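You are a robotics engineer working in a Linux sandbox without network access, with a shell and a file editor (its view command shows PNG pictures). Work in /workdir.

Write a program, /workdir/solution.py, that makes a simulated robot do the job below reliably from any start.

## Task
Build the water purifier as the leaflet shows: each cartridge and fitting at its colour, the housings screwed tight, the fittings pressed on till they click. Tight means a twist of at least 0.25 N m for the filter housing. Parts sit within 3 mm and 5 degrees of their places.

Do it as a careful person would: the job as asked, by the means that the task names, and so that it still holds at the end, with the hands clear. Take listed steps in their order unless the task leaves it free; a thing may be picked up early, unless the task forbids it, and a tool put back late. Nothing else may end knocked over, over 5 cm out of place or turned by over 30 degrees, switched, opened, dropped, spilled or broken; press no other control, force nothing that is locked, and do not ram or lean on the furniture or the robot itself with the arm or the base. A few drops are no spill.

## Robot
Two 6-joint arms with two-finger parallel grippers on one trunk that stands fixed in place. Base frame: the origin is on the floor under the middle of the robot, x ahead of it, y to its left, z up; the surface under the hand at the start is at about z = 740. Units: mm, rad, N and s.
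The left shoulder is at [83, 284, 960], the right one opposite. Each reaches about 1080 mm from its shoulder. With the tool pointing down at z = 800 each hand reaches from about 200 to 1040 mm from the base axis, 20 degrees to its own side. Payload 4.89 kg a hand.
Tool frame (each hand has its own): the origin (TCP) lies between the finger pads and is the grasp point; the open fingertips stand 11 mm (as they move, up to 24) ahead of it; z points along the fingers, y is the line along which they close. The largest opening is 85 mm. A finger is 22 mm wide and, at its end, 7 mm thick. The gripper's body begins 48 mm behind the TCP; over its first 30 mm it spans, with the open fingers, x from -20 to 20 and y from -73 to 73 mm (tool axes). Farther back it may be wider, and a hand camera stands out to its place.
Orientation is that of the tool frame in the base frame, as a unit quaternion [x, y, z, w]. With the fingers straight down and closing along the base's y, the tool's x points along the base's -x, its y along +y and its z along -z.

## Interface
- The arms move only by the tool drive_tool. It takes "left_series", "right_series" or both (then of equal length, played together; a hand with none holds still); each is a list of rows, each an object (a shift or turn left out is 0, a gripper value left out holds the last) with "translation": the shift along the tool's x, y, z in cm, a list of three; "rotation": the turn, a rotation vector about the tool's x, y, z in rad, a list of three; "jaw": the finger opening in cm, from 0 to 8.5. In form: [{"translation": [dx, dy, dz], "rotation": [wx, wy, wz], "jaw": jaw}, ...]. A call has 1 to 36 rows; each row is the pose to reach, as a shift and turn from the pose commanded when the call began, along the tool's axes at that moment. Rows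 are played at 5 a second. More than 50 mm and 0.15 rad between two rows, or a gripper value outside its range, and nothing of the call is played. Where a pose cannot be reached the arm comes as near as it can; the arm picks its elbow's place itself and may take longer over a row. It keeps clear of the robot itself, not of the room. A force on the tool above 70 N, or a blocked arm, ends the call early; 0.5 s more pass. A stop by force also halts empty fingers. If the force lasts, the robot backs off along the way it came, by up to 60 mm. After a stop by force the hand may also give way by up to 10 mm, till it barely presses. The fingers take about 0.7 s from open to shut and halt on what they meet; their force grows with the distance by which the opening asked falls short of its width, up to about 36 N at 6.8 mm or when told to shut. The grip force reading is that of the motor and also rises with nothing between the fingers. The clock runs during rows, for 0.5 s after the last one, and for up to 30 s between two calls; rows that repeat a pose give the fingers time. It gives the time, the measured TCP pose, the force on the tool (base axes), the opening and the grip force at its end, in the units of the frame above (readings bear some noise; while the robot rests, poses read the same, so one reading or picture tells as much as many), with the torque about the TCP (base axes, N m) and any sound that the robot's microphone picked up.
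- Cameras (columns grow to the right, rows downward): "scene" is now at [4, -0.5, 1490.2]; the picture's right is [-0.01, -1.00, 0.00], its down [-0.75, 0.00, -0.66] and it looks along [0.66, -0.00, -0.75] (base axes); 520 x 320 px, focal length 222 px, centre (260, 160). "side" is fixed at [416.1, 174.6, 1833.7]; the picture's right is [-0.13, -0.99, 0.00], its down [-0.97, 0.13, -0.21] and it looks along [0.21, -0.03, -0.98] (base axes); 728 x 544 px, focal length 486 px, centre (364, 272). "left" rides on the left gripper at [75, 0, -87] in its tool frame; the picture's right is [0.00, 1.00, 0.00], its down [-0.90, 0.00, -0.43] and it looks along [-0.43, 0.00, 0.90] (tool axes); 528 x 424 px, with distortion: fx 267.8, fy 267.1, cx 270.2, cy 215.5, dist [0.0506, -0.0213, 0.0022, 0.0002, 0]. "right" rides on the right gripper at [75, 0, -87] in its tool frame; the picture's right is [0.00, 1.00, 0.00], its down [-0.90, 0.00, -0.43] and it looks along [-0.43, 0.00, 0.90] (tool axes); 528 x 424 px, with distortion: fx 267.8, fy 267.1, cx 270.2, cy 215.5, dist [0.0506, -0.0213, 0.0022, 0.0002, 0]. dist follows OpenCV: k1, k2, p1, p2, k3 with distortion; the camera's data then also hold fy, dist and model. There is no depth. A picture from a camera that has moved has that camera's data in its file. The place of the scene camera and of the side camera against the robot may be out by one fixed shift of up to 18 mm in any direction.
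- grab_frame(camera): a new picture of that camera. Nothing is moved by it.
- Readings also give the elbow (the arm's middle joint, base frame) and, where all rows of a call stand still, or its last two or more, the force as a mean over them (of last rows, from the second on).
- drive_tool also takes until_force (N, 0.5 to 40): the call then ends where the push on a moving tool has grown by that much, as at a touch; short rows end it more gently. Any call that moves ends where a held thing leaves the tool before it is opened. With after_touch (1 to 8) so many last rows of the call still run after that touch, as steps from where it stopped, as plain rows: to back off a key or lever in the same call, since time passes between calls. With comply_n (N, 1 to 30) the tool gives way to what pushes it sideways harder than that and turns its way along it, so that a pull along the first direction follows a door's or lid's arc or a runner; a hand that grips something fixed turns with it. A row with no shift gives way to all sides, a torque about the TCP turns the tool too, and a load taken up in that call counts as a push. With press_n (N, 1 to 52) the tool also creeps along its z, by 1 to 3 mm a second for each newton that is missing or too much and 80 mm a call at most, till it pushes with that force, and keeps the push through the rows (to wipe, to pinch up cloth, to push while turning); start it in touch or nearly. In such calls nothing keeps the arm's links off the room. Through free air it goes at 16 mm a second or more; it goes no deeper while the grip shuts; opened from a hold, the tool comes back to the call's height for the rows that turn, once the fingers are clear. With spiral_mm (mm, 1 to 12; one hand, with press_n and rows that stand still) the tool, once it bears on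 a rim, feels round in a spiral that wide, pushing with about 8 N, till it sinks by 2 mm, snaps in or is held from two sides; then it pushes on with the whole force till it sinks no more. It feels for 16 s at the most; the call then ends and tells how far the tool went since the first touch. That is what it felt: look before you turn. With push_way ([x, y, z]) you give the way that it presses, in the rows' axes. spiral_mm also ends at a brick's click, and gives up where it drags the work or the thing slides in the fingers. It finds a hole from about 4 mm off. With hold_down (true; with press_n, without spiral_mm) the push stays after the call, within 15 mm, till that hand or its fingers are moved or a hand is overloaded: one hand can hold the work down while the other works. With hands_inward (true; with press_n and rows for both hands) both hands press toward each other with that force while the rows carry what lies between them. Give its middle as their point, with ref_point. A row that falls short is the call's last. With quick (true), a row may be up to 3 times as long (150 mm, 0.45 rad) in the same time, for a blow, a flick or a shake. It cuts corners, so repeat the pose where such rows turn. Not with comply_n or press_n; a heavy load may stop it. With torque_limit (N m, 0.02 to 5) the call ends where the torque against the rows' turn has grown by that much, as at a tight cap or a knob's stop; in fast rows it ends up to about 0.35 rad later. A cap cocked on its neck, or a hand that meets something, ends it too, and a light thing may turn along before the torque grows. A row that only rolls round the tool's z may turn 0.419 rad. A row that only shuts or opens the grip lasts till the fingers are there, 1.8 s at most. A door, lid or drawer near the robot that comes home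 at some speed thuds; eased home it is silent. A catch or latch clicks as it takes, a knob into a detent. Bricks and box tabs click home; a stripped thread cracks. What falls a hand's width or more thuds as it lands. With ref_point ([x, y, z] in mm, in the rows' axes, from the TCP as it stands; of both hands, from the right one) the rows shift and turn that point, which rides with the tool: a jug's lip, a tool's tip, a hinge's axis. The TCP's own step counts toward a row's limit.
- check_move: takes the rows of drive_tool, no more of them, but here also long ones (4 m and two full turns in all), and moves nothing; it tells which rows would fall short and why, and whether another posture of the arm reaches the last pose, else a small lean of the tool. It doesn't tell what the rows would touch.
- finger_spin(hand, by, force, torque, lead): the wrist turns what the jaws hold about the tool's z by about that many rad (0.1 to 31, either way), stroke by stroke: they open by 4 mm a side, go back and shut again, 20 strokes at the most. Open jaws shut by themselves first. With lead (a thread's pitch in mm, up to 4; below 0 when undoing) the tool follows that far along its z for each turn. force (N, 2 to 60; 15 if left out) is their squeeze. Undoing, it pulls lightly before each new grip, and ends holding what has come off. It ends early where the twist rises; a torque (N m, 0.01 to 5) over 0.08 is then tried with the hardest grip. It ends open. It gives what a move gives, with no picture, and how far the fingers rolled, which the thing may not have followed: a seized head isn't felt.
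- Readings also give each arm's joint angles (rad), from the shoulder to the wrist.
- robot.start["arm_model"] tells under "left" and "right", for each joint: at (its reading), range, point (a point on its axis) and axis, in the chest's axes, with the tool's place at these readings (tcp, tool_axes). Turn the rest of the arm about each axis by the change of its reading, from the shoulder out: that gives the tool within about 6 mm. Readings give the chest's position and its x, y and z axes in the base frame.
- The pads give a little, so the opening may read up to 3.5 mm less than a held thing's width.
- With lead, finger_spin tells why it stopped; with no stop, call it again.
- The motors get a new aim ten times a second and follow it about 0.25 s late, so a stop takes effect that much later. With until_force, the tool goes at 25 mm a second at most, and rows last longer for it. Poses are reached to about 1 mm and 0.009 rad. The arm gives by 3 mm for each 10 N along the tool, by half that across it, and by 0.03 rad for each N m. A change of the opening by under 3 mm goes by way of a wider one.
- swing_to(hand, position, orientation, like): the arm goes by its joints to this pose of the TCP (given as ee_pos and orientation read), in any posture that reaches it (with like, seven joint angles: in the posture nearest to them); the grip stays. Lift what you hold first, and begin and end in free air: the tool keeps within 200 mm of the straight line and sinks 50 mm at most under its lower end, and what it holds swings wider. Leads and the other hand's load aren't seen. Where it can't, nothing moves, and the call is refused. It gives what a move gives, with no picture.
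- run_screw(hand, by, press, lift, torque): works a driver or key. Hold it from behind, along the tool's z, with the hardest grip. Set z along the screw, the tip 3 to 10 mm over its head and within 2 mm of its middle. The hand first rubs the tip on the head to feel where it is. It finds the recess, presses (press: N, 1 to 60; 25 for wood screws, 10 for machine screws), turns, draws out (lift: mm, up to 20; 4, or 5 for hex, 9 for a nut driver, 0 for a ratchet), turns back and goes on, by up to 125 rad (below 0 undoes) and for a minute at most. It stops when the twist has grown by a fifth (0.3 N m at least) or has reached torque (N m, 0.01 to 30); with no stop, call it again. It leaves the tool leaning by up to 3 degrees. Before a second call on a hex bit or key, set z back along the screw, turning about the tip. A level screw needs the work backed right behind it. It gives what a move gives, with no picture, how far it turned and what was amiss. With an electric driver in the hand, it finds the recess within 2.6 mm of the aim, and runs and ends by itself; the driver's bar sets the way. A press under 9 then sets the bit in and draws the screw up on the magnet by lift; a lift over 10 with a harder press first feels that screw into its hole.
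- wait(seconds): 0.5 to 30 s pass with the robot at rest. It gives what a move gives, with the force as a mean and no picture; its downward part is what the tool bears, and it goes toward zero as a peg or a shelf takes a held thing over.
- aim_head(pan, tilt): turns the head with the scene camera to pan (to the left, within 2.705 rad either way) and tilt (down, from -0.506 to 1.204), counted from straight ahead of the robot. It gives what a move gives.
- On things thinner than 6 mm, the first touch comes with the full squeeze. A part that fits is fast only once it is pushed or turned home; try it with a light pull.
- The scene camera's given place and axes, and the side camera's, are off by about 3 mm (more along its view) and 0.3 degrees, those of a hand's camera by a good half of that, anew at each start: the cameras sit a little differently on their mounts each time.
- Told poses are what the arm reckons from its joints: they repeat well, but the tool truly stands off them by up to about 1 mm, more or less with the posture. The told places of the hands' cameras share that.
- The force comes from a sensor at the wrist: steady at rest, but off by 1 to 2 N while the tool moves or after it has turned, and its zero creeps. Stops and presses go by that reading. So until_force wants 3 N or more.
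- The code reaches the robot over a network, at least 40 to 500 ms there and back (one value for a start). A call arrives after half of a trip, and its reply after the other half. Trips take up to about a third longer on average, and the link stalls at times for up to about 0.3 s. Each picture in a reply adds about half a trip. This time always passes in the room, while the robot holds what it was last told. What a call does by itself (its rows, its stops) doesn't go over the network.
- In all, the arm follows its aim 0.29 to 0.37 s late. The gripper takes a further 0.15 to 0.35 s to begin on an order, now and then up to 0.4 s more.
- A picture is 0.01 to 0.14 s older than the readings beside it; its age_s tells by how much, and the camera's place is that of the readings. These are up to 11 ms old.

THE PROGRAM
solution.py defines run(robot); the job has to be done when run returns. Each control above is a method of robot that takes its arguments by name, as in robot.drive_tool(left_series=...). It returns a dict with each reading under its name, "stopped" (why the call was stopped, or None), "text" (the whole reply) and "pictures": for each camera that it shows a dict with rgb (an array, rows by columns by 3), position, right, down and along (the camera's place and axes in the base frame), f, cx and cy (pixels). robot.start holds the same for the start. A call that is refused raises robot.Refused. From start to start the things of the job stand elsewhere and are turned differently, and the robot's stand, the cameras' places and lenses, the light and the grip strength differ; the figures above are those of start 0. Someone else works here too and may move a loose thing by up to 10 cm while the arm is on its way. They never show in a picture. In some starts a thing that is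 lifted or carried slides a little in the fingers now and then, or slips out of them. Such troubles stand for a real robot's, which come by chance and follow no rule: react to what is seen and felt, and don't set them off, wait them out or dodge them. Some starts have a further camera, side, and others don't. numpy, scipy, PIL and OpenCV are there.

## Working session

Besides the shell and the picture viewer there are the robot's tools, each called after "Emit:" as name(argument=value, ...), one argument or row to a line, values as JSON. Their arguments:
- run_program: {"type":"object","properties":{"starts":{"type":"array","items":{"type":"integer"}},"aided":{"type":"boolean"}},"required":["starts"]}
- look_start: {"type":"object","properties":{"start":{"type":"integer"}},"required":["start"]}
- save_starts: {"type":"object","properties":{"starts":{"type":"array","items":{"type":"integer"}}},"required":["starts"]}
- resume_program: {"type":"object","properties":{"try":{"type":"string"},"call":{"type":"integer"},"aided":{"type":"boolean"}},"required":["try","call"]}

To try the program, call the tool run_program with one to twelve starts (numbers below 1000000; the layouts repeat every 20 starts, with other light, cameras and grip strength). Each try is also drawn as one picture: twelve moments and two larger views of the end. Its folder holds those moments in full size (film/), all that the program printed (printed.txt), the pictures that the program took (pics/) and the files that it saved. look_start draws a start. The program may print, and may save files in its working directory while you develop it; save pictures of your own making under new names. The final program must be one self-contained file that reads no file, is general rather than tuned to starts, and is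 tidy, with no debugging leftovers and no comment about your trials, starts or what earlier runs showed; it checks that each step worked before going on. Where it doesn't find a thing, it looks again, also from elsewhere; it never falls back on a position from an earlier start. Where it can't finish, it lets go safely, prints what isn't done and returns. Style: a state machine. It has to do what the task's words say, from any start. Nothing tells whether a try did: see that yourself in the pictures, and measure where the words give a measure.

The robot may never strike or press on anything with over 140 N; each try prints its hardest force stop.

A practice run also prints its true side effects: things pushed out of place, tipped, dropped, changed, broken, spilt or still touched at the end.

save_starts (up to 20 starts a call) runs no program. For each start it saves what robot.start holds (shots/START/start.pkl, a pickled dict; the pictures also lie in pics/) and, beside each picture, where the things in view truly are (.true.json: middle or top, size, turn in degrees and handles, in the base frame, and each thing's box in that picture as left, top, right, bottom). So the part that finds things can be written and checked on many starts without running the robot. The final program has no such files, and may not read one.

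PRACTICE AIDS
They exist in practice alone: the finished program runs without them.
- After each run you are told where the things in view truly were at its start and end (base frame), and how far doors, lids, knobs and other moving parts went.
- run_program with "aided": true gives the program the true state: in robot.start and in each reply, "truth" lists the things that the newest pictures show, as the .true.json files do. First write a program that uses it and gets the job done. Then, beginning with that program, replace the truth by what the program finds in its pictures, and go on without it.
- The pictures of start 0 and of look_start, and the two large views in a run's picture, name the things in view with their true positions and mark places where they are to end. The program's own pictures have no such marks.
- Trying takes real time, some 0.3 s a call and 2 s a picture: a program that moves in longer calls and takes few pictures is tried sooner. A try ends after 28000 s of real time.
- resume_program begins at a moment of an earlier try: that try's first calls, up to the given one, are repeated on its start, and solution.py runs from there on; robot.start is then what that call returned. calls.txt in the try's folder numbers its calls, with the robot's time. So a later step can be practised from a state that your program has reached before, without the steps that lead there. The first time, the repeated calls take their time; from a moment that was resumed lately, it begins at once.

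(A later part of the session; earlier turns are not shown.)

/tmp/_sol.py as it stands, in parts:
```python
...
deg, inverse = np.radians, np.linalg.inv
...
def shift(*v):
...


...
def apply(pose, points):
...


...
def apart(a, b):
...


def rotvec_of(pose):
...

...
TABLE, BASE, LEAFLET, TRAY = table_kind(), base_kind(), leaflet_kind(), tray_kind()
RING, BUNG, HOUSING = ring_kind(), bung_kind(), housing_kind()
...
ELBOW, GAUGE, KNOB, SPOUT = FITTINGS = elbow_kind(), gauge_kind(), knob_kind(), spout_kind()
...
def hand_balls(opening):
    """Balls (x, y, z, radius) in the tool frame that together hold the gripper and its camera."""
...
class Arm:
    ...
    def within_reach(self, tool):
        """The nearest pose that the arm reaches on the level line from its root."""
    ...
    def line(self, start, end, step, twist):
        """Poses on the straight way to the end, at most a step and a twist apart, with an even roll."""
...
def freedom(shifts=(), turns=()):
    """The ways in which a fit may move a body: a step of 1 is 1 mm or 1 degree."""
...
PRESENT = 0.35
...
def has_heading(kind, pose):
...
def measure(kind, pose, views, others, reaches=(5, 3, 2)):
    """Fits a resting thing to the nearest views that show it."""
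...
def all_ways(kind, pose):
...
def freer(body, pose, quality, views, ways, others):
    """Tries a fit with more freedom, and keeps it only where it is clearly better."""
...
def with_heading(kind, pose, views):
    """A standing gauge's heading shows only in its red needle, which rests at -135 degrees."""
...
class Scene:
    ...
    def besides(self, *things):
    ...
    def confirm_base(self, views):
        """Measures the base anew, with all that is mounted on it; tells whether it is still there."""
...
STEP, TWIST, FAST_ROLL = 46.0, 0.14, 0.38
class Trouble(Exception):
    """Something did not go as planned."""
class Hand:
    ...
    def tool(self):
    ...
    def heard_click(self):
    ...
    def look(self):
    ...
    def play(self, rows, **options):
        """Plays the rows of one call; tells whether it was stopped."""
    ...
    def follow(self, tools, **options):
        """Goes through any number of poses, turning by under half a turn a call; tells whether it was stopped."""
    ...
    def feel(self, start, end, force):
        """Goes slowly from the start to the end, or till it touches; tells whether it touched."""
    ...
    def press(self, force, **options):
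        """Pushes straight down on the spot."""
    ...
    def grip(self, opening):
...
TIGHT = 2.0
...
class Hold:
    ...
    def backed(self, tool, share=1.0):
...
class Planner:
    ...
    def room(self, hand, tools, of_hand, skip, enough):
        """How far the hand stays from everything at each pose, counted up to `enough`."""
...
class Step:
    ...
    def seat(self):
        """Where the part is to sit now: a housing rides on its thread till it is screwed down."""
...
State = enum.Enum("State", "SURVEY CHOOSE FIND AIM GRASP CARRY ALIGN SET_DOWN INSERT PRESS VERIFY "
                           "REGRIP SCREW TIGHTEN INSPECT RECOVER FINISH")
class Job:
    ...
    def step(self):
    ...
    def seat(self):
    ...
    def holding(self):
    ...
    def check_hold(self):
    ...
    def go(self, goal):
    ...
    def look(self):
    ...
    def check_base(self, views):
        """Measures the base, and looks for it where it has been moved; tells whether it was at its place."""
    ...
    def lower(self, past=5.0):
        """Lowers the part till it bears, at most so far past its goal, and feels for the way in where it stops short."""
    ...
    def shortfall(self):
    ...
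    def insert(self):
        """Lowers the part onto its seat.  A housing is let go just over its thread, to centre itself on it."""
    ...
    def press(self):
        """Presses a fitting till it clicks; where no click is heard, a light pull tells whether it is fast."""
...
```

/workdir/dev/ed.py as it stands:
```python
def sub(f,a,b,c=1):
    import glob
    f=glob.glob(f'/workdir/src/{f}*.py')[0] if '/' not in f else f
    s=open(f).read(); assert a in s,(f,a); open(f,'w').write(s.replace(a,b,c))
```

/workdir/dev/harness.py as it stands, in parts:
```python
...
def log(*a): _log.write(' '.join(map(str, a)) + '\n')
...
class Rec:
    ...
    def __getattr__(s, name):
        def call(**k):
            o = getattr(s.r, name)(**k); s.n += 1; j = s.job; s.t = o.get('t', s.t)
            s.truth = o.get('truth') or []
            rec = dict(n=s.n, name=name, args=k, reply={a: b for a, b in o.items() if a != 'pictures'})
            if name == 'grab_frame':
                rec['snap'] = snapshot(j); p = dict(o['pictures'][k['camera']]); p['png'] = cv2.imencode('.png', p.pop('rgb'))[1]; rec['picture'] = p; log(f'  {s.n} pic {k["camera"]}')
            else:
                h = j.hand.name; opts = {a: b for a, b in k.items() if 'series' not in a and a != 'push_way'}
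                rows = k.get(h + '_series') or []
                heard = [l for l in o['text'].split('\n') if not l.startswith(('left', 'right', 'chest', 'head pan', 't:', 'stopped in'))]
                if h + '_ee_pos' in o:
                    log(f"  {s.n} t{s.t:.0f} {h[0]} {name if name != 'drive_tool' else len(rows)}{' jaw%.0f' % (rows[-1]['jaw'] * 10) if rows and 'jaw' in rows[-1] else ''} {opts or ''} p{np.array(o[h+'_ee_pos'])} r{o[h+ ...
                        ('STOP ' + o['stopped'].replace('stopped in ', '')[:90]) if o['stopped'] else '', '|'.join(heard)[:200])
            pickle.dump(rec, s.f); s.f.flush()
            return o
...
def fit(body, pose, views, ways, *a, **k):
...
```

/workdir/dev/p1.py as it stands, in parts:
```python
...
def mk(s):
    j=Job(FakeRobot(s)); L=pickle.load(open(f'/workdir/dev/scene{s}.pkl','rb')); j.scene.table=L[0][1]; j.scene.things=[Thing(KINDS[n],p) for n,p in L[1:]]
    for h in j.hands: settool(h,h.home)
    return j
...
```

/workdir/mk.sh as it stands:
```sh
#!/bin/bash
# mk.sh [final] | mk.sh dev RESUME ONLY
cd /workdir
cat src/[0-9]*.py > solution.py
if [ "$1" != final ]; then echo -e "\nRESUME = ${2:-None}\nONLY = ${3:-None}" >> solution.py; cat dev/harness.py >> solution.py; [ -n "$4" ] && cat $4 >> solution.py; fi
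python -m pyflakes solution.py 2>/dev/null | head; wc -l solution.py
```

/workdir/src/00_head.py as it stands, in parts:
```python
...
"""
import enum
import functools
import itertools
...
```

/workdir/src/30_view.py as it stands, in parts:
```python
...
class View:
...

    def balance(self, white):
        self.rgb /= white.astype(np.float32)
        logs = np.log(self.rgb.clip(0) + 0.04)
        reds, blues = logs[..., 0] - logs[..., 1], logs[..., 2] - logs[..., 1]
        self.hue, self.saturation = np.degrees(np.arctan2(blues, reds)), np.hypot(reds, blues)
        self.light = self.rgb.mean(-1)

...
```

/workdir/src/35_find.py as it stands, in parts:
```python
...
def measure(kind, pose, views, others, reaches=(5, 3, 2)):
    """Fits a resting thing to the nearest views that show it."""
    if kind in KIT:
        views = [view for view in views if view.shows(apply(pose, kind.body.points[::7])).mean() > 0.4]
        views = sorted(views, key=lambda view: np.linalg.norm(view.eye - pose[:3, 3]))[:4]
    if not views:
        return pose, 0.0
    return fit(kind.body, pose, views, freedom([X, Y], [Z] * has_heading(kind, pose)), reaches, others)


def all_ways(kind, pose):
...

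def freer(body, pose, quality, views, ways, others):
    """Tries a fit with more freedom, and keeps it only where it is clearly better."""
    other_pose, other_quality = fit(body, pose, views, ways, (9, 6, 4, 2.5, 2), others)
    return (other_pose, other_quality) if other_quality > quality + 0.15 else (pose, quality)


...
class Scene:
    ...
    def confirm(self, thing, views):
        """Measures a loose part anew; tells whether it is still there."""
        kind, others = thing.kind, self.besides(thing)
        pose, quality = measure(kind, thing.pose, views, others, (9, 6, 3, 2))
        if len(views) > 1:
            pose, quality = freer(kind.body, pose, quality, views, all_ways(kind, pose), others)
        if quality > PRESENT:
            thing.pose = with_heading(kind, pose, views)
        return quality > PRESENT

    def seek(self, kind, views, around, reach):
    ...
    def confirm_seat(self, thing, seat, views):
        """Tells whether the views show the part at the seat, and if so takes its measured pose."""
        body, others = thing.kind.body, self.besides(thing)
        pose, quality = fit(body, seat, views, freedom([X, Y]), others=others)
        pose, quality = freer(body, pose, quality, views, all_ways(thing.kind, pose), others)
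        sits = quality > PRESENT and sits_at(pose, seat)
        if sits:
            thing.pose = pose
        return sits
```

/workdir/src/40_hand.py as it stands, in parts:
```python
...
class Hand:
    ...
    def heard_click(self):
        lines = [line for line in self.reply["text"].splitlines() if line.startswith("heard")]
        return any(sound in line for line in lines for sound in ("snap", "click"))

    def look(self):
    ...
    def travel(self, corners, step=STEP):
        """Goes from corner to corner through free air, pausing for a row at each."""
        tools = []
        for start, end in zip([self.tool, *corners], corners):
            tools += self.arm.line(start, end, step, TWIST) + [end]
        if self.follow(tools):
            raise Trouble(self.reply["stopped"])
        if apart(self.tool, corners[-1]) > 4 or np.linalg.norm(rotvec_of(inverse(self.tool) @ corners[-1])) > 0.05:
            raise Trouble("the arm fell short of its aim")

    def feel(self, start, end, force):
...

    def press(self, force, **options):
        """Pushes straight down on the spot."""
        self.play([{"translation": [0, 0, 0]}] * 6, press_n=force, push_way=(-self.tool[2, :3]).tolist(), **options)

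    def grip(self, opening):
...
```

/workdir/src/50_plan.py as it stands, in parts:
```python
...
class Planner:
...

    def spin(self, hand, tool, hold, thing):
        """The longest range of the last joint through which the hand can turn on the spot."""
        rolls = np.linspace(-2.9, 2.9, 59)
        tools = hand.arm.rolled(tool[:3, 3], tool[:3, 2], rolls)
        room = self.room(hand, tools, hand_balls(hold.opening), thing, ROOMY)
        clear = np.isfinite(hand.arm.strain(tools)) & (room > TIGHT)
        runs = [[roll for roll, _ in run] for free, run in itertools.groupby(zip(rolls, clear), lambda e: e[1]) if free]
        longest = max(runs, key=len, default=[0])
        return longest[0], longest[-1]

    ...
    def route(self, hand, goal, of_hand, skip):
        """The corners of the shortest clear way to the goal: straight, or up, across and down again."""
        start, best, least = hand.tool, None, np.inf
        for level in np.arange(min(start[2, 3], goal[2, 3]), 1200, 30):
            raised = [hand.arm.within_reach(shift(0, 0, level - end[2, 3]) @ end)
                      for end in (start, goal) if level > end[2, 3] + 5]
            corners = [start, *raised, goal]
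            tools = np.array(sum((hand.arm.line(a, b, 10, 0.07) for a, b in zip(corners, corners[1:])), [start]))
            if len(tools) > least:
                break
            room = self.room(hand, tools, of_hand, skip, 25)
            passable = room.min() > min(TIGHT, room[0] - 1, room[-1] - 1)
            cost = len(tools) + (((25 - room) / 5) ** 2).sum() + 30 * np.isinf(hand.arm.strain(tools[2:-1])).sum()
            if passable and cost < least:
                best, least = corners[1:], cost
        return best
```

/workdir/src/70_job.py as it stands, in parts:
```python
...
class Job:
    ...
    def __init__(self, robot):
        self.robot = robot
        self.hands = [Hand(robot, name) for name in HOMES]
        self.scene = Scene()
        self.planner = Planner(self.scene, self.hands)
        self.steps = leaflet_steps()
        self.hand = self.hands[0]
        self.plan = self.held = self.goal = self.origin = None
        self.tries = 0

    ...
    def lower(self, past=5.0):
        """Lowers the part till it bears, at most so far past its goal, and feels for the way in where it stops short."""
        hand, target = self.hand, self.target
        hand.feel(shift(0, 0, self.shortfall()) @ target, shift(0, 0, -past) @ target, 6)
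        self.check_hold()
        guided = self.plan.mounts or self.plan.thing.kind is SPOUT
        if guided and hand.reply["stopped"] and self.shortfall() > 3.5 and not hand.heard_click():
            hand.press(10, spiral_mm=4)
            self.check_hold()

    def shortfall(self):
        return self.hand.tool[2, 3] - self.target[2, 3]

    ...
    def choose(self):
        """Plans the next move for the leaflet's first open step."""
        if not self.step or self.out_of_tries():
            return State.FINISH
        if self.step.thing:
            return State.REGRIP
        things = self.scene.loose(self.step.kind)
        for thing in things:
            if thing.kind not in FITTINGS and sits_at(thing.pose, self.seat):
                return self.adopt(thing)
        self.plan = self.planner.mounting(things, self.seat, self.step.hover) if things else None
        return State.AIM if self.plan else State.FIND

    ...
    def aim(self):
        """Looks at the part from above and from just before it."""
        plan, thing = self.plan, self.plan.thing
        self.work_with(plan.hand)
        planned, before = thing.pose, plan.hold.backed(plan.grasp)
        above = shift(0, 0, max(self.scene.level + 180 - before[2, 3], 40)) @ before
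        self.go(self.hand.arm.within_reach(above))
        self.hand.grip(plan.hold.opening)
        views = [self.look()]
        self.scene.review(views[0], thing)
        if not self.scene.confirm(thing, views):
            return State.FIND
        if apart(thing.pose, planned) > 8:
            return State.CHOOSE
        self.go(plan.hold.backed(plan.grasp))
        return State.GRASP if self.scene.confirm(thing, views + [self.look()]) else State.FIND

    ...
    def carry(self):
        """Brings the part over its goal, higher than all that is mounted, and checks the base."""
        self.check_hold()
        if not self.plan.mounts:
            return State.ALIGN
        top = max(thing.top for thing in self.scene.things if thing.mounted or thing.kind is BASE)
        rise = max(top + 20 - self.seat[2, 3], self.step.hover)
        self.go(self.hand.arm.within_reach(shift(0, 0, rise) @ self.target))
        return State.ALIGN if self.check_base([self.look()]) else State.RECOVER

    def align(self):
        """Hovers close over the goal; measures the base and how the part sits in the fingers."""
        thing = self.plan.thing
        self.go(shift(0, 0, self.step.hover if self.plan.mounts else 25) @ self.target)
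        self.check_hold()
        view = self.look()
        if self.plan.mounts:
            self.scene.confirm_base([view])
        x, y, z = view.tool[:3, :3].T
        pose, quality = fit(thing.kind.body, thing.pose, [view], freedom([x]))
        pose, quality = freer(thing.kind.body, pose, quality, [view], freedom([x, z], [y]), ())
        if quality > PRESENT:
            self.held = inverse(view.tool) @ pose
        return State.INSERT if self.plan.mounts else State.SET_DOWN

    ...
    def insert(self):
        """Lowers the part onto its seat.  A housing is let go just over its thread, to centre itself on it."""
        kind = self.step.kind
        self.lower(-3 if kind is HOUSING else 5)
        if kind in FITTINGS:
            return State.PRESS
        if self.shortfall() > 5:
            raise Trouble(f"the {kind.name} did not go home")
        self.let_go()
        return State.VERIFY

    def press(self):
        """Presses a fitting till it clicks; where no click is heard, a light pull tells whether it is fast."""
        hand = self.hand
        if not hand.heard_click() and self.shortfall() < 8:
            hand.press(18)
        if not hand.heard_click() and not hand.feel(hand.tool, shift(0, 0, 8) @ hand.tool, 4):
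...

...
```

```bash
cd /workdir && cat > /tmp/ed3.py <<'E'
import sys; sys.path.insert(0,'/workdir/dev')
from ed import sub
sub('40','''        lines = [line for line in self.reply["text"].splitlines() if line.startswith("heard")]
        return any(sound in line for line in lines for sound in ("snap", "click"))
''','''        return any(sound in str(self.reply.get("heard")) for sound in ("snap", "click"))
''')
sub('40','''        tools = []
        for start, end in zip([self.tool, *corners], corners):
            tools += self.arm.line(start, end, step, TWIST) + [end]
        if self.follow(tools):
            raise Trouble(self.reply["stopped"])
        if apart(self.tool, corners[-1]) > 4 or np.linalg.norm(rotvec_of(inverse(self.tool) @ corners[-1])) > 0.05:
            raise Trouble("the arm fell short of its aim")
''','''        for way in (corners, corners[-1:]):
            lines = [self.arm.line(start, end, step, TWIST) + [end] for start, end in zip([self.tool, *way], way)]
            if self.follow(sum(lines, [])):
                raise Trouble(self.reply["stopped"])
            if apart(self.tool, way[-1]) < 4 and np.linalg.norm(rotvec_of(inverse(self.tool) @ way[-1])) < 0.05:
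                return
        raise Trouble("the arm fell short of its aim")
''')
sub('40','''    def press(self, force, **options):
        """Pushes straight down on the spot."""
        self.play([{"translation": [0, 0, 0]}] * 6, press_n=force, push_way=(-self.tool[2, :3]).tolist(), **options)
''','''    def spiral(self):
        """Feels round for the way straight down."""
        self.play([{"translation": [0, 0, 0]}] * 6, press_n=10, spiral_mm=4, push_way=(-self.tool[2, :3]).tolist())
''')
sub('70','hand.press(10, spiral_mm=4)','hand.spiral()')
sub('70','hand.press(18)','hand.feel(hand.tool, shift(0, 0, -self.shortfall() - 9) @ hand.tool, 14)')
sub('30','''    def balance(self, white):''','''    def taken_from(self, tool):
        """The view as it would be from another pose, which holds true of what rides with the hand."""
        view = copy.copy(self)
        view.eye, view.matrix = apply(tool @ inverse(self.tool), self.eye), self.matrix @ self.tool @ inverse(tool)
        view.tool = tool
        return view

    def balance(self, white):''')
sub('00','import enum\n','import copy\nimport enum\n')
sub('35','''def freer(body, pose, quality, views, ways, others):
    """Tries a fit with more freedom, and keeps it only where it is clearly better."""
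    other_pose, other_quality = fit(body, pose, views, ways, (9, 6, 4, 2.5, 2), others)
    return (other_pose, other_quality) if other_quality > quality + 0.15 else (pose, quality)
''','''def refit(body, pose, views, likely, unlikely, others=()):
    """Fits a body close to where it is expected.  A wider fit counts only where it is clearly better."""
    best = fit(body, pose, views, likely, (4, 2.5, 2), others)
    for ways, margin in ((likely, 0.05), (unlikely, 0.15)):
        wider = fit(body, best[0], views, ways, (9, 6, 4, 2.5, 2), others) if len(ways) and best[1] < 1 - margin else best
        best = wider if wider[1] > best[1] + margin else best
    return best
''')
sub('35','''    return fit(kind.body, pose, views, freedom([X, Y], [Z] * has_heading(kind, pose)), reaches, others)

''','''    return fit(kind.body, pose, views, level_ways(kind, pose), reaches, others)


def level_ways(kind, pose):
    return freedom([X, Y], [Z] * has_heading(kind, pose))

''')
sub('35','''        """Measures a loose part anew; tells whether it is still there."""
        kind, others = thing.kind, self.besides(thing)
        pose, quality = measure(kind, thing.pose, views, others, (9, 6, 3, 2))
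        if len(views) > 1:
            pose, quality = freer(kind.body, pose, quality, views, all_ways(kind, pose), others)
        if quality > PRESENT:
            thing.pose = with_heading(kind, pose, views)
        return quality > PRESENT
''','''        """Measures a loose part anew; tells whether it is still there in the last of the views."""
        kind, others = thing.kind, self.besides(thing)
        unlikely = all_ways(kind, thing.pose) if len(views) > 1 else ()
        pose, quality = refit(kind.body, thing.pose, views, level_ways(kind, thing.pose), unlikely, others)
        there = min(quality, fit(kind.body, pose, views[-1:], level_ways(kind, pose), (2,), others)[1]) > PRESENT
        if there:
            thing.pose = with_heading(kind, pose, views)
        return there
''')
sub('35','''        body, others = thing.kind.body, self.besides(thing)
        pose, quality = fit(body, seat, views, freedom([X, Y]), others=others)
        pose, quality = freer(body, pose, quality, views, all_ways(thing.kind, pose), others)
''','''        kind = thing.kind
        pose, quality = refit(kind.body, seat, views, level_ways(kind, seat), all_ways(kind, seat), self.besides(thing))
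''')
sub('70','''        self.check_hold()
        if not self.plan.mounts:
            return State.ALIGN
        top = max(thing.top for thing in self.scene.things if thing.mounted or thing.kind is BASE)
        rise = max(top + 20 - self.seat[2, 3], self.step.hover)
        self.go(self.hand.arm.within_reach(shift(0, 0, rise) @ self.target))
        return State.ALIGN if self.check_base([self.look()]) else State.RECOVER
''','''        top = max(thing.top for thing in self.scene.things if thing.mounted or thing.kind is BASE)
        rise = max(top - self.seat[2, 3], self.step.hover) + 20 if self.plan.mounts else 50
        self.go(self.hand.arm.within_reach(shift(0, 0, rise) @ self.target))
        self.overview = self.look()
        return State.ALIGN if not self.plan.mounts or self.check_base([self.overview]) else State.RECOVER
''')
sub('70','''        self.check_hold()
        view = self.look()
        if self.plan.mounts:
            self.scene.confirm_base([view])
        x, y, z = view.tool[:3, :3].T
        pose, quality = fit(thing.kind.body, thing.pose, [view], freedom([x]))
        pose, quality = freer(thing.kind.body, pose, quality, [view], freedom([x, z], [y]), ())
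''','''        view = self.look()
        if self.plan.mounts:
            self.check_hold()
            self.scene.confirm_base([view])
        x, y, z = view.tool[:3, :3].T
        views = [self.overview.taken_from(view.tool), view]
        pose, quality = refit(thing.kind.body, thing.pose, views, freedom([x]), freedom([x, z], [y]))
''')
sub('70','''        self.check_hold()
        guided = self.plan.mounts or self.plan.thing.kind is SPOUT
        if guided and hand.reply["stopped"] and self.shortfall() > 3.5 and not hand.heard_click():
            hand.spiral()
            self.check_hold()
''','''        guided = self.holding() and (self.plan.mounts or self.plan.thing.kind is SPOUT)
        if guided and touched and self.shortfall() > 3.5 and not hand.heard_click():
            hand.spiral()
''')
sub('70','''        hand.feel(shift(0, 0, self.shortfall()) @ target''','''        touched = hand.feel(shift(0, 0, self.shortfall()) @ target''')
sub('70','''        self.lower(-3 if kind is HOUSING else 5)
''','''        self.lower(-3 if kind is HOUSING else 5)
        self.check_hold()
''')
sub('70','self.goal = self.origin = None','self.goal = self.origin = self.overview = None')
sub('70','''        planned, before = thing.pose, plan.hold.backed(plan.grasp)
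        above = shift(0, 0, max(self.scene.level + 180 - before[2, 3], 40)) @ before
        self.go(self.hand.arm.within_reach(above))
        self.hand.grip(plan.hold.opening)
''','''        planned = thing.pose
        self.hand.grip(plan.hold.opening)
        self.go(self.planner.viewpoint(plan))
''')
sub('50','''    def spin(self''','''    def viewpoint(self, plan):
        """A clear pose above the grasp, and beside it if there is room, for a second angle on the part."""
        before = plan.hold.backed(plan.grasp)
        above = shift(0, 0, max(self.scene.level + 180 - before[2, 3], 40)) @ before
        tools = np.array([plan.hand.arm.within_reach(above @ shift(0, side, 0)) for side in (45, -45, 0)])
        return tools[self.room(plan.hand, tools, hand_balls(plan.hold.opening), None, 25).round().argmax()]

    def spin(self''')
sub('50','passable = room.min() > min(TIGHT, room[0] - 1, room[-1] - 1)','passable = room[-1] > -2 and room.min() > min(TIGHT, room[0] - 1, room[-1] - 1)')
sub('70','''            if thing.kind not in FITTINGS and sits_at''','''            if (self.step.fast or thing.kind not in FITTINGS) and sits_at''')
H='/workdir/dev/harness.py'
sub(H,"('STOP ' + o['stopped'].replace('stopped in ', '')[:90]) if o['stopped'] else '', '|'.join(heard)[:200])",
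 "('STOP ' + o['stopped'].split('): ')[-1].replace('the force on the tool changed by as much as was asked', 'touch').replace('; the commanded pose is now the measured one', '').replace('it sank and bears again, or is held from two sides', 'sank')[:120]) if o['stopped'] else '', '|'.join(heard).replace(' tool went since the first touch', '')[:200])")
E
python /tmp/ed3.py && ./mk.sh dev
```

```text
1968 solution.py
```

Emit:
run_program(
  starts=[22,26,27,34],
  aided=true,
)

```text
start 22: the program ran to its end; ended at 302 s after 165 calls; force stops 0; side effects: none; picture: runs/015_start22/film.png
truly, at the start (base frame, mm): purifier base middle [763.0, -160.0, 768.0], turned -90.0 degrees; sealing ring middle [633.0, 230.0, 754.0], turned -90.0 degrees; sediment cartridge middle [818.0, -533.0, 789.0], turned 89.0 degrees; top bung middle [587.0, 316.0, 750.0], turned 65.0 degrees; sealing ring middle [633.0, 140.0, 754.0], turned -90.0 degrees; carbon cartridge middle [766.0, -372.0, 789.0], turned -164.0 degrees; top bung middle [899.0, -22.0, 750.0], turned 171.0 degrees; sealing ring middle [633.0, 50.0, 754.0], turned -90.0 degrees; membrane cartridge middle [1008.0, -433.0, 785.0], turned 122.0 degrees; top bung middle [666.0, -217.0, 750.0], turned 124.0 degrees; filter housing middle [775.0, 312.0, 797.0], turned 27.0 degrees; filter housing middle [809.0, 151.0, 801.0], turned 15.0 degrees; filter housing middle [795.0, 41.0, 801.0], turned -53.0 degrees; inlet elbow middle [645.0, -421.0, 760.0], turned 149.0 degrees; pressure gauge middle [582.0, -136.0, 754.0], turned -59.0 degrees; tap knob middle [562.0, -360.0, 753.0], turned 51.0 degrees
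truly, at the end (base frame, mm): purifier base middle [763.0, -160.0, 768.0], turned -90.0 degrees; sealing ring middle [793.0, -244.0, 773.0], turned -120.0 degrees; sediment cartridge middle [793.0, -76.0, 829.0], turned 118.0 degrees; top bung middle [587.0, 316.0, 750.0], turned 65.0 degrees; sealing ring middle [793.0, -160.0, 773.0], turned -120.0 degrees; carbon cartridge middle [794.0, -160.0, 829.0], turned -148.0 degrees; top bung middle [899.0, -22.0, 750.0], turned 171.0 degrees; sealing ring middle [794.0, -76.0, 773.0], turned -105.0 degrees; membrane cartridge middle [794.0, -244.0, 829.0], turned 137.0 degrees; top bung middle [794.0, -75.0, 874.0], turned 139.0 degrees; filter housing middle [775.0, 312.0, 797.0], turned 27.0 degrees; filter housing middle [809.0, 151.0, 801.0], turned 15.0 degrees; filter housing middle [795.0, 41.0, 801.0], turned -53.0 degrees; inlet elbow middle [645.0, -421.0, 760.0], turned 149.0 degrees; pressure gauge middle [582.0, -136.0, 754.0], turned -59.0 degrees; tap knob middle [562.0, -360.0, 753.0], turned 51.0 degrees
END t=302.3 left=['top bung', 'top bung', 'filter housing', 'filter housing', 'filter housing', 'tap knob', 'pressure gauge', 'spout', 'inlet elbow']

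start 26: the program ran to its end; ended at 698 s after 409 calls; force stops 0; side effects: none; picture: runs/015_start26/film.png
truly, at the start (base frame, mm): purifier base middle [716.0, -128.0, 768.0], turned -2.0 degrees; sealing ring middle [618.0, 253.0, 754.0], turned -92.0 degrees; sediment cartridge middle [772.0, -643.0, 785.0], turned -120.0 degrees; top bung middle [670.0, 186.0, 754.0], turned 174.0 degrees; sealing ring middle [614.0, 164.0, 754.0], turned -92.0 degrees; carbon cartridge middle [807.0, -328.0, 789.0], turned -170.0 degrees; top bung middle [822.0, 97.0, 754.0], turned 105.0 degrees; sealing ring middle [610.0, 74.0, 754.0], turned -92.0 degrees; membrane cartridge middle [926.0, -399.0, 785.0], turned 31.0 degrees; top bung middle [736.0, 289.0, 754.0], turned 174.0 degrees; filter housing middle [745.0, 378.0, 797.0], turned -148.0 degrees; filter housing middle [749.0, 166.0, 801.0], turned 128.0 degrees; filter housing middle [1019.0, 173.0, 797.0], turned -95.0 degrees; inlet elbow middle [683.0, -611.0, 756.0], turned 155.0 degrees; pressure gauge middle [562.0, -493.0, 754.0], turned 41.0 degrees; tap knob middle [548.0, -437.0, 753.0], turned 30.0 degrees
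truly, at the end (base frame, mm): purifier base middle [714.0, -128.0, 768.0], turned -2.0 degrees; sealing ring middle [798.0, -100.0, 773.0], turned -124.0 degrees; sediment cartridge middle [631.0, -95.0, 829.0], turned -78.0 degrees; top bung middle [631.0, -96.0, 874.0], turned 156.0 degrees; sealing ring middle [714.0, -98.0, 773.0], turned -110.0 degrees; carbon cartridge middle [714.0, -98.0, 829.0], turned -156.0 degrees; top bung middle [714.0, -98.0, 874.0], turned 87.0 degrees; sealing ring middle [630.0, -95.0, 773.0], turned -110.0 degrees; membrane cartridge middle [799.0, -101.0, 829.0], turned 55.0 degrees; top bung middle [799.0, -101.0, 874.0], turned 143.0 degrees; filter housing middle [745.0, 378.0, 797.0], turned -148.0 degrees; filter housing middle [749.0, 166.0, 801.0], turned 128.0 degrees; filter housing middle [1019.0, 173.0, 797.0], turned -95.0 degrees; inlet elbow middle [683.0, -611.0, 756.0], turned 155.0 degrees; pressure gauge middle [562.0, -493.0, 754.0], turned 41.0 degrees; tap knob middle [548.0, -437.0, 753.0], turned 30.0 degrees
END t=697.8 left=['top bung', 'filter housing', 'filter housing', 'filter housing', 'tap knob', 'pressure gauge', 'spout', 'inlet elbow']

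start 27: the program ran to its end; ended at 1147 s after 567 calls; force stops 0; side effects: none; picture: runs/015_start27/film.png
truly, at the start (base frame, mm): purifier base middle [588.0, -110.0, 768.0], turned 116.0 degrees; sealing ring middle [483.0, 280.0, 754.0], turned -90.0 degrees; sediment cartridge middle [650.0, -465.0, 789.0], turned -178.0 degrees; top bung middle [506.0, 375.0, 750.0], turned 60.0 degrees; sealing ring middle [483.0, 190.0, 754.0], turned -90.0 degrees; carbon cartridge middle [677.0, -368.0, 789.0], turned 92.0 degrees; top bung middle [399.0, 188.0, 752.0], turned -86.0 degrees; sealing ring middle [483.0, 100.0, 754.0], turned -90.0 degrees; membrane cartridge middle [709.0, -439.0, 789.0], turned -65.0 degrees; top bung middle [548.0, 65.0, 754.0], turned 38.0 degrees; filter housing middle [664.0, 230.0, 801.0], turned 88.0 degrees; filter housing middle [855.0, 137.0, 797.0], turned -33.0 degrees; filter housing middle [675.0, 86.0, 801.0], turned -176.0 degrees; inlet elbow middle [528.0, -583.0, 756.0], turned -137.0 degrees; pressure gauge middle [435.0, -433.0, 758.0], turned -114.0 degrees; tap knob middle [672.0, -606.0, 753.0], turned -101.0 degrees
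truly, at the end (base frame, mm): purifier base middle [584.0, -106.0, 768.0], turned 116.0 degrees; sealing ring middle [520.0, -43.0, 773.0], turned -124.0 degrees; sediment cartridge middle [594.0, -194.0, 829.0], turned -151.0 degrees; top bung middle [595.0, -194.0, 874.0], turned 26.0 degrees; sealing ring middle [594.0, -194.0, 773.0], turned -123.0 degrees; carbon cartridge middle [557.0, -119.0, 829.0], turned 118.0 degrees; top bung middle [529.0, -44.0, 884.0], turned -22.0 degrees; sealing ring middle [558.0, -119.0, 773.0], turned -109.0 degrees; membrane cartridge middle [521.0, -43.0, 829.0], turned -20.0 degrees; top bung middle [557.0, -119.0, 874.0], turned -23.0 degrees; filter housing middle [557.0, -119.0, 832.0], turned 45.0 degrees; filter housing middle [521.0, -43.0, 841.0], turned -63.0 degrees; filter housing middle [594.0, -194.0, 832.0], turned 156.0 degrees; inlet elbow middle [528.0, -583.0, 756.0], turned -137.0 degrees; pressure gauge middle [435.0, -433.0, 758.0], turned -114.0 degrees; tap knob middle [672.0, -606.0, 753.0], turned -101.0 degrees
END t=1146.7 left=['filter housing', 'tap knob', 'pressure gauge', 'spout', 'inlet elbow']

start 34: the program ran to its end; ended at 388 s after 183 calls; force stops 0; side effects: none; picture: runs/015_start34/film.png
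truly, at the start (base frame, mm): purifier base middle [549.0, 45.0, 768.0], turned -96.0 degrees; sealing ring middle [433.0, 430.0, 754.0], turned -90.0 degrees; sediment cartridge middle [769.0, -410.0, 785.0], turned 176.0 degrees; top bung middle [710.0, 364.0, 750.0], turned -92.0 degrees; sealing ring middle [433.0, 340.0, 754.0], turned -90.0 degrees; carbon cartridge middle [632.0, -261.0, 789.0], turned 39.0 degrees; top bung middle [348.0, 461.0, 752.0], turned -95.0 degrees; sealing ring middle [433.0, 250.0, 754.0], turned -90.0 degrees; membrane cartridge middle [597.0, -362.0, 789.0], turned -128.0 degrees; top bung middle [364.0, 287.0, 751.0], turned -47.0 degrees; filter housing middle [585.0, 449.0, 801.0], turned 142.0 degrees; filter housing middle [633.0, 340.0, 801.0], turned -90.0 degrees; filter housing middle [633.0, 250.0, 801.0], turned -90.0 degrees; inlet elbow middle [368.0, -231.0, 756.0], turned 171.0 degrees; pressure gauge middle [413.0, -7.0, 754.0], turned 20.0 degrees; tap knob middle [399.0, -66.0, 753.0], turned 117.0 degrees
truly, at the end (base frame, mm): purifier base middle [549.0, 45.0, 768.0], turned -96.0 degrees; sealing ring middle [571.0, -41.0, 773.0], turned -141.0 degrees; sediment cartridge middle [589.0, 126.0, 829.0], turned -145.0 degrees; top bung middle [588.0, 127.0, 874.0], turned -128.0 degrees; sealing ring middle [580.0, 42.0, 773.0], turned -126.0 degrees; carbon cartridge middle [580.0, 42.0, 829.0], turned 63.0 degrees; top bung middle [348.0, 461.0, 752.0], turned -95.0 degrees; sealing ring middle [588.0, 126.0, 773.0], turned -96.0 degrees; membrane cartridge middle [571.0, -41.0, 829.0], turned -89.0 degrees; top bung middle [580.0, 42.0, 874.0], turned -67.0 degrees; filter housing middle [585.0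, 449.0, 801.0], turned 142.0 degrees; filter housing middle [633.0, 340.0, 801.0], turned -90.0 degrees; filter housing middle [633.0, 250.0, 801.0], turned -90.0 degrees; inlet elbow middle [368.0, -231.0, 756.0], turned 171.0 degrees; pressure gauge middle [413.0, -7.0, 754.0], turned 20.0 degrees; tap knob middle [399.0, -66.0, 753.0], turned 117.0 degrees
END t=387.9 left=['top bung', 'filter housing', 'filter housing', 'filter housing', 'tap knob', 'pressure gauge', 'spout', 'inlet elbow']
```

```bash
cd /workdir; cat > dev/plans.sh <<'E'
#!/bin/bash
for r in "$@"; do echo "=== $r"; grep -E "PRINT|plan |Traceback|Error|^END|^FIND|thud|crack|left the tool" /workdir/runs/$r/log.txt | grep -v "PRINT done\|PRINT not done" | sed 's/^ *plan //; s/  */ /g' | cut -c1-170 | uniq; done
E
chmod +x dev/plans.sh; dev/plans.sh 015_start22 015_start26 015_start27 015_start34 | grep -v "sealing ring at\|cartridge at"
```

```text
=== 015_start22
right top bung at [ 663.5 -217.9 750.2] cost 3.7 w23.5 lean 0/0 mount [792.2 -75.1 864. ] cpu 1.2
right top bung at [585.7 316.3 750.2] cost 4.3 w23.5 lean 0/0 mount [ 793.1 -160.5 864. ] cpu 0.6
PRINT aim: no clear way
FIND [top bung] call 121
right top bung at [586.3 316.1 750.2] cost 4.7 w23.5 lean 0/0 mount [ 792.8 -159.3 864. ] cpu 0.6
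PRINT aim: no clear way
FIND [top bung] call 127
right top bung at [586.6 316.1 750.2] cost 4.8 w23.5 lean 0/0 mount [ 792.3 -159.4 864. ] cpu 0.5
PRINT aim: no clear way
FIND [top bung] call 132
right top bung at [586.2 315.7 750.2] cost 4.9 w23.5 lean 0/0 mount [ 791.6 -159.9 864. ] cpu 0.6
PRINT aim: no clear way
FIND [top bung] call 137
right top bung at [586.3 315.8 750.2] cost 4.9 w23.5 lean 0/0 mount [ 793.1 -159.6 864. ] cpu 0.6
PRINT aim: no clear way
FIND [top bung] call 142
right top bung at [586.3 315.9 750.2] cost 5.0 w23.5 lean 0/0 mount [ 795.1 -159.2 864. ] cpu 0.6
PRINT aim: no clear way
FIND [top bung] call 147
right top bung at [586.6 316.1 750.2] cost 5.1 w23.5 lean 0/0 mount [ 792.2 -159.2 864. ] cpu 0.5
PRINT aim: no clear way
FIND [top bung] call 152
right top bung at [586.4 316.1 750.2] cost 5.8 w23.5 lean 0/0 mount [ 792.1 -159.7 864. ] cpu 0.5
PRINT aim: no clear way
FIND [top bung] call 159
END t=302.3 real=422 left=['top bung', 'top bung', 'filter housing', 'filter housing', 'filter housing', 'tap knob', 'pressure gauge', 'spout', 'inlet elbow']
=== 015_start26
right top bung at [669.6 185. 754.2] cost 3.6 w23.5 lean 0/0 mount [630. -95.5 864. ] cpu 1.2
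left top bung at [821. 94.9 754.2] cost 4.0 w23.5 lean 0/0 mount [714.8 -98.5 864. ] cpu 0.6
left top bung at [735.1 288. 754.2] cost 8.1 w23.5 lean 10/10 mount [ 800. -101.7 864. ] cpu 0.3
PRINT a top bung has left its seat
FIND [top bung] call 160
right top bung at [1050.4 -827.4 751.8] cost 16.3 w23.5 lean 45/45 DETOUR [ 604. -224. 740.] cpu 3.1
FIND [top bung] call 176
FIND [top bung] call 193
FIND [top bung] call 207
FIND [top bung] call 221
right top bung at [ 895.9 -825.1 750.2] cost 7.2 w23.5 lean 10/10 mount [ 799.5 -101.8 864. ] cpu 0.2
FIND [top bung] call 238
FIND [top bung] call 255
FIND [top bung] call 269
FIND [top bung] call 283
right top bung at [1043.9 -824.9 750.2] cost 16.2 w23.5 lean 45/45 DETOUR [ 604. -224. 740.] cpu 2.4
FIND [top bung] call 300
FIND [top bung] call 317
FIND [top bung] call 331
FIND [top bung] call 345
right top bung at [ 894.6 -824.6 750.2] cost 7.1 w23.5 lean 10/10 mount [ 799.5 -101.8 864. ] cpu 0.1
FIND [top bung] call 362
FIND [top bung] call 379
FIND [top bung] call 393
END t=697.8 real=1102 left=['top bung', 'filter housing', 'filter housing', 'filter housing', 'tap knob', 'pressure gauge', 'spout', 'inlet elbow']
=== 015_start27
left top bung at [505.7 373.7 750.2] cost 3.9 w23.5 lean 0/0 mount [ 598.9 -199.3 864. ] cpu 1.6
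left top bung at [547.1 62.9 754.2] cost 5.4 w23.5 lean 0/0 mount [ 559.2 -123.9 864. ] cpu 0.6
right top bung at [397.9 186.2 751.8] cost 15.6 w23.5 lean 45/45 DETOUR [ 472. -200. 740.] cpu 4.0
right top bung at [ 472.6 -200. 749.1] cost 3.6 w23.5 lean 0/0 mount [523.1 -48.9 864. ] cpu 0.5
right filter housing at [673.9 84.1 801.6] cost 0.0 w58 lean 0/0 mount [ 598. -200.5 783.3] cpu 0.4
left filter housing at [662.7 228.3 801.6] cost 0.3 w58 lean 0/0 mount [ 559.9 -124.6 783.3] cpu 0.1
 232 t495 l 4 p[662.7 229.1 885.9] r-0.17 F[ 0. 0.3 -0.2] Tz0.0 w0.0 g18 STOP the held thing left the tool 
PRINT grasp: stopped in row 4 (left hand): the held thing left the tool; the commanded pose is now the measured one
FIND [filter housing] call 233
left filter housing at [663. 229.5 801.8] cost 0.1 w58 lean 0/0 mount [ 559.1 -124.8 783.3] cpu 0.1
left filter housing at [854. 135.2 797.6] cost 0.1 w58 lean 0/0 mount [522.2 -49.1 783.3] cpu 0.1
FIND [filter housing] call 350
left filter housing at [521.1 -48.8 843.7] cost 0.0 w58 lean 0/0 mount [522. -49. 783.3] cpu 0.1
FIND [filter housing] call 369
left filter housing at [519.7 -46.3 843.7] cost 0.1 w58 lean 0/0 mount [520.3 -47.3 783.3] cpu 0.1
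 380 t778 l 4 p[520.5 -45.7 928.2] r0.51 F[-0.5 -0.6 -0.3] Tz-0.01 w0.0 g18 STOP the held thing left the tool 
PRINT grasp: stopped in row 4 (left hand): the held thing left the tool; the commanded pose is now the measured one
FIND [filter housing] call 380
FIND [filter housing] call 397
FIND [filter housing] call 411
FIND [filter housing] call 425
FIND [filter housing] call 439
FIND [filter housing] call 453
FIND [filter housing] call 467
FIND [filter housing] call 481
FIND [filter housing] call 495
FIND [filter housing] call 509
FIND [filter housing] call 523
FIND [filter housing] call 537
FIND [filter housing] call 551
END t=1146.7 real=1987 left=['filter housing', 'tap knob', 'pressure gauge', 'spout', 'inlet elbow']
=== 015_start34
left top bung at [708.9 364.9 750.2] cost 7.1 w23.5 lean 0/0 mount [589. 127.2 864. ] cpu 1.3
left top bung at [363.3 287.6 750.2] cost 7.4 w23.5 lean 0/0 mount [580.2 41.9 864. ] cpu 0.5
right top bung at [347. 461.1 751.8] cost 16.5 w23.5 lean 45/45 DETOUR [412. 124. 740.] cpu 3.1
PRINT aim: no clear way
FIND [top bung] call 140
right top bung at [347.5 460.5 751.8] cost 16.6 w23.5 lean 45/45 DETOUR [412. 124. 740.] cpu 3.3
PRINT aim: no clear way
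FIND [top bung] call 145
right top bung at [347.3 460.8 751.8] cost 19.4 w23.5 lean 30/60 DETOUR [412. 124. 740.] cpu 3.5
PRINT aim: no clear way
FIND [top bung] call 150
right top bung at [347.5 460.7 751.8] cost 19.6 w23.5 lean 45/45 DETOUR [412. 124. 740.] cpu 3.3
PRINT aim: no clear way
FIND [top bung] call 155
right top bung at [347.6 460.7 751.8] cost 22.1 w23.5 lean 45/45 DETOUR [412. 124. 740.] cpu 3.0
PRINT aim: no clear way
FIND [top bung] call 160
right top bung at [347.4 460.9 751.8] cost 22.4 w23.5 lean 60/30 DETOUR [412. 124. 740.] cpu 3.7
PRINT aim: row 1 steps farther than a row can; nothing moved
FIND [top bung] call 166
right top bung at [347.7 460.5 751.8] cost 25.0 w23.5 lean 30/60 DETOUR [412. 124. 740.] cpu 3.2
PRINT aim: no clear way
FIND [top bung] call 172
right top bung at [347.7 460.4 751.8] cost 25.2 w23.5 lean 45/45 DETOUR [412. 124. 740.] cpu 2.6
PRINT aim: no clear way
FIND [top bung] call 177
END t=387.9 real=550 left=['top bung', 'filter housing', 'filter housing', 'filter housing', 'tap knob', 'pressure gauge', 'spout', 'inlet elbow']
```

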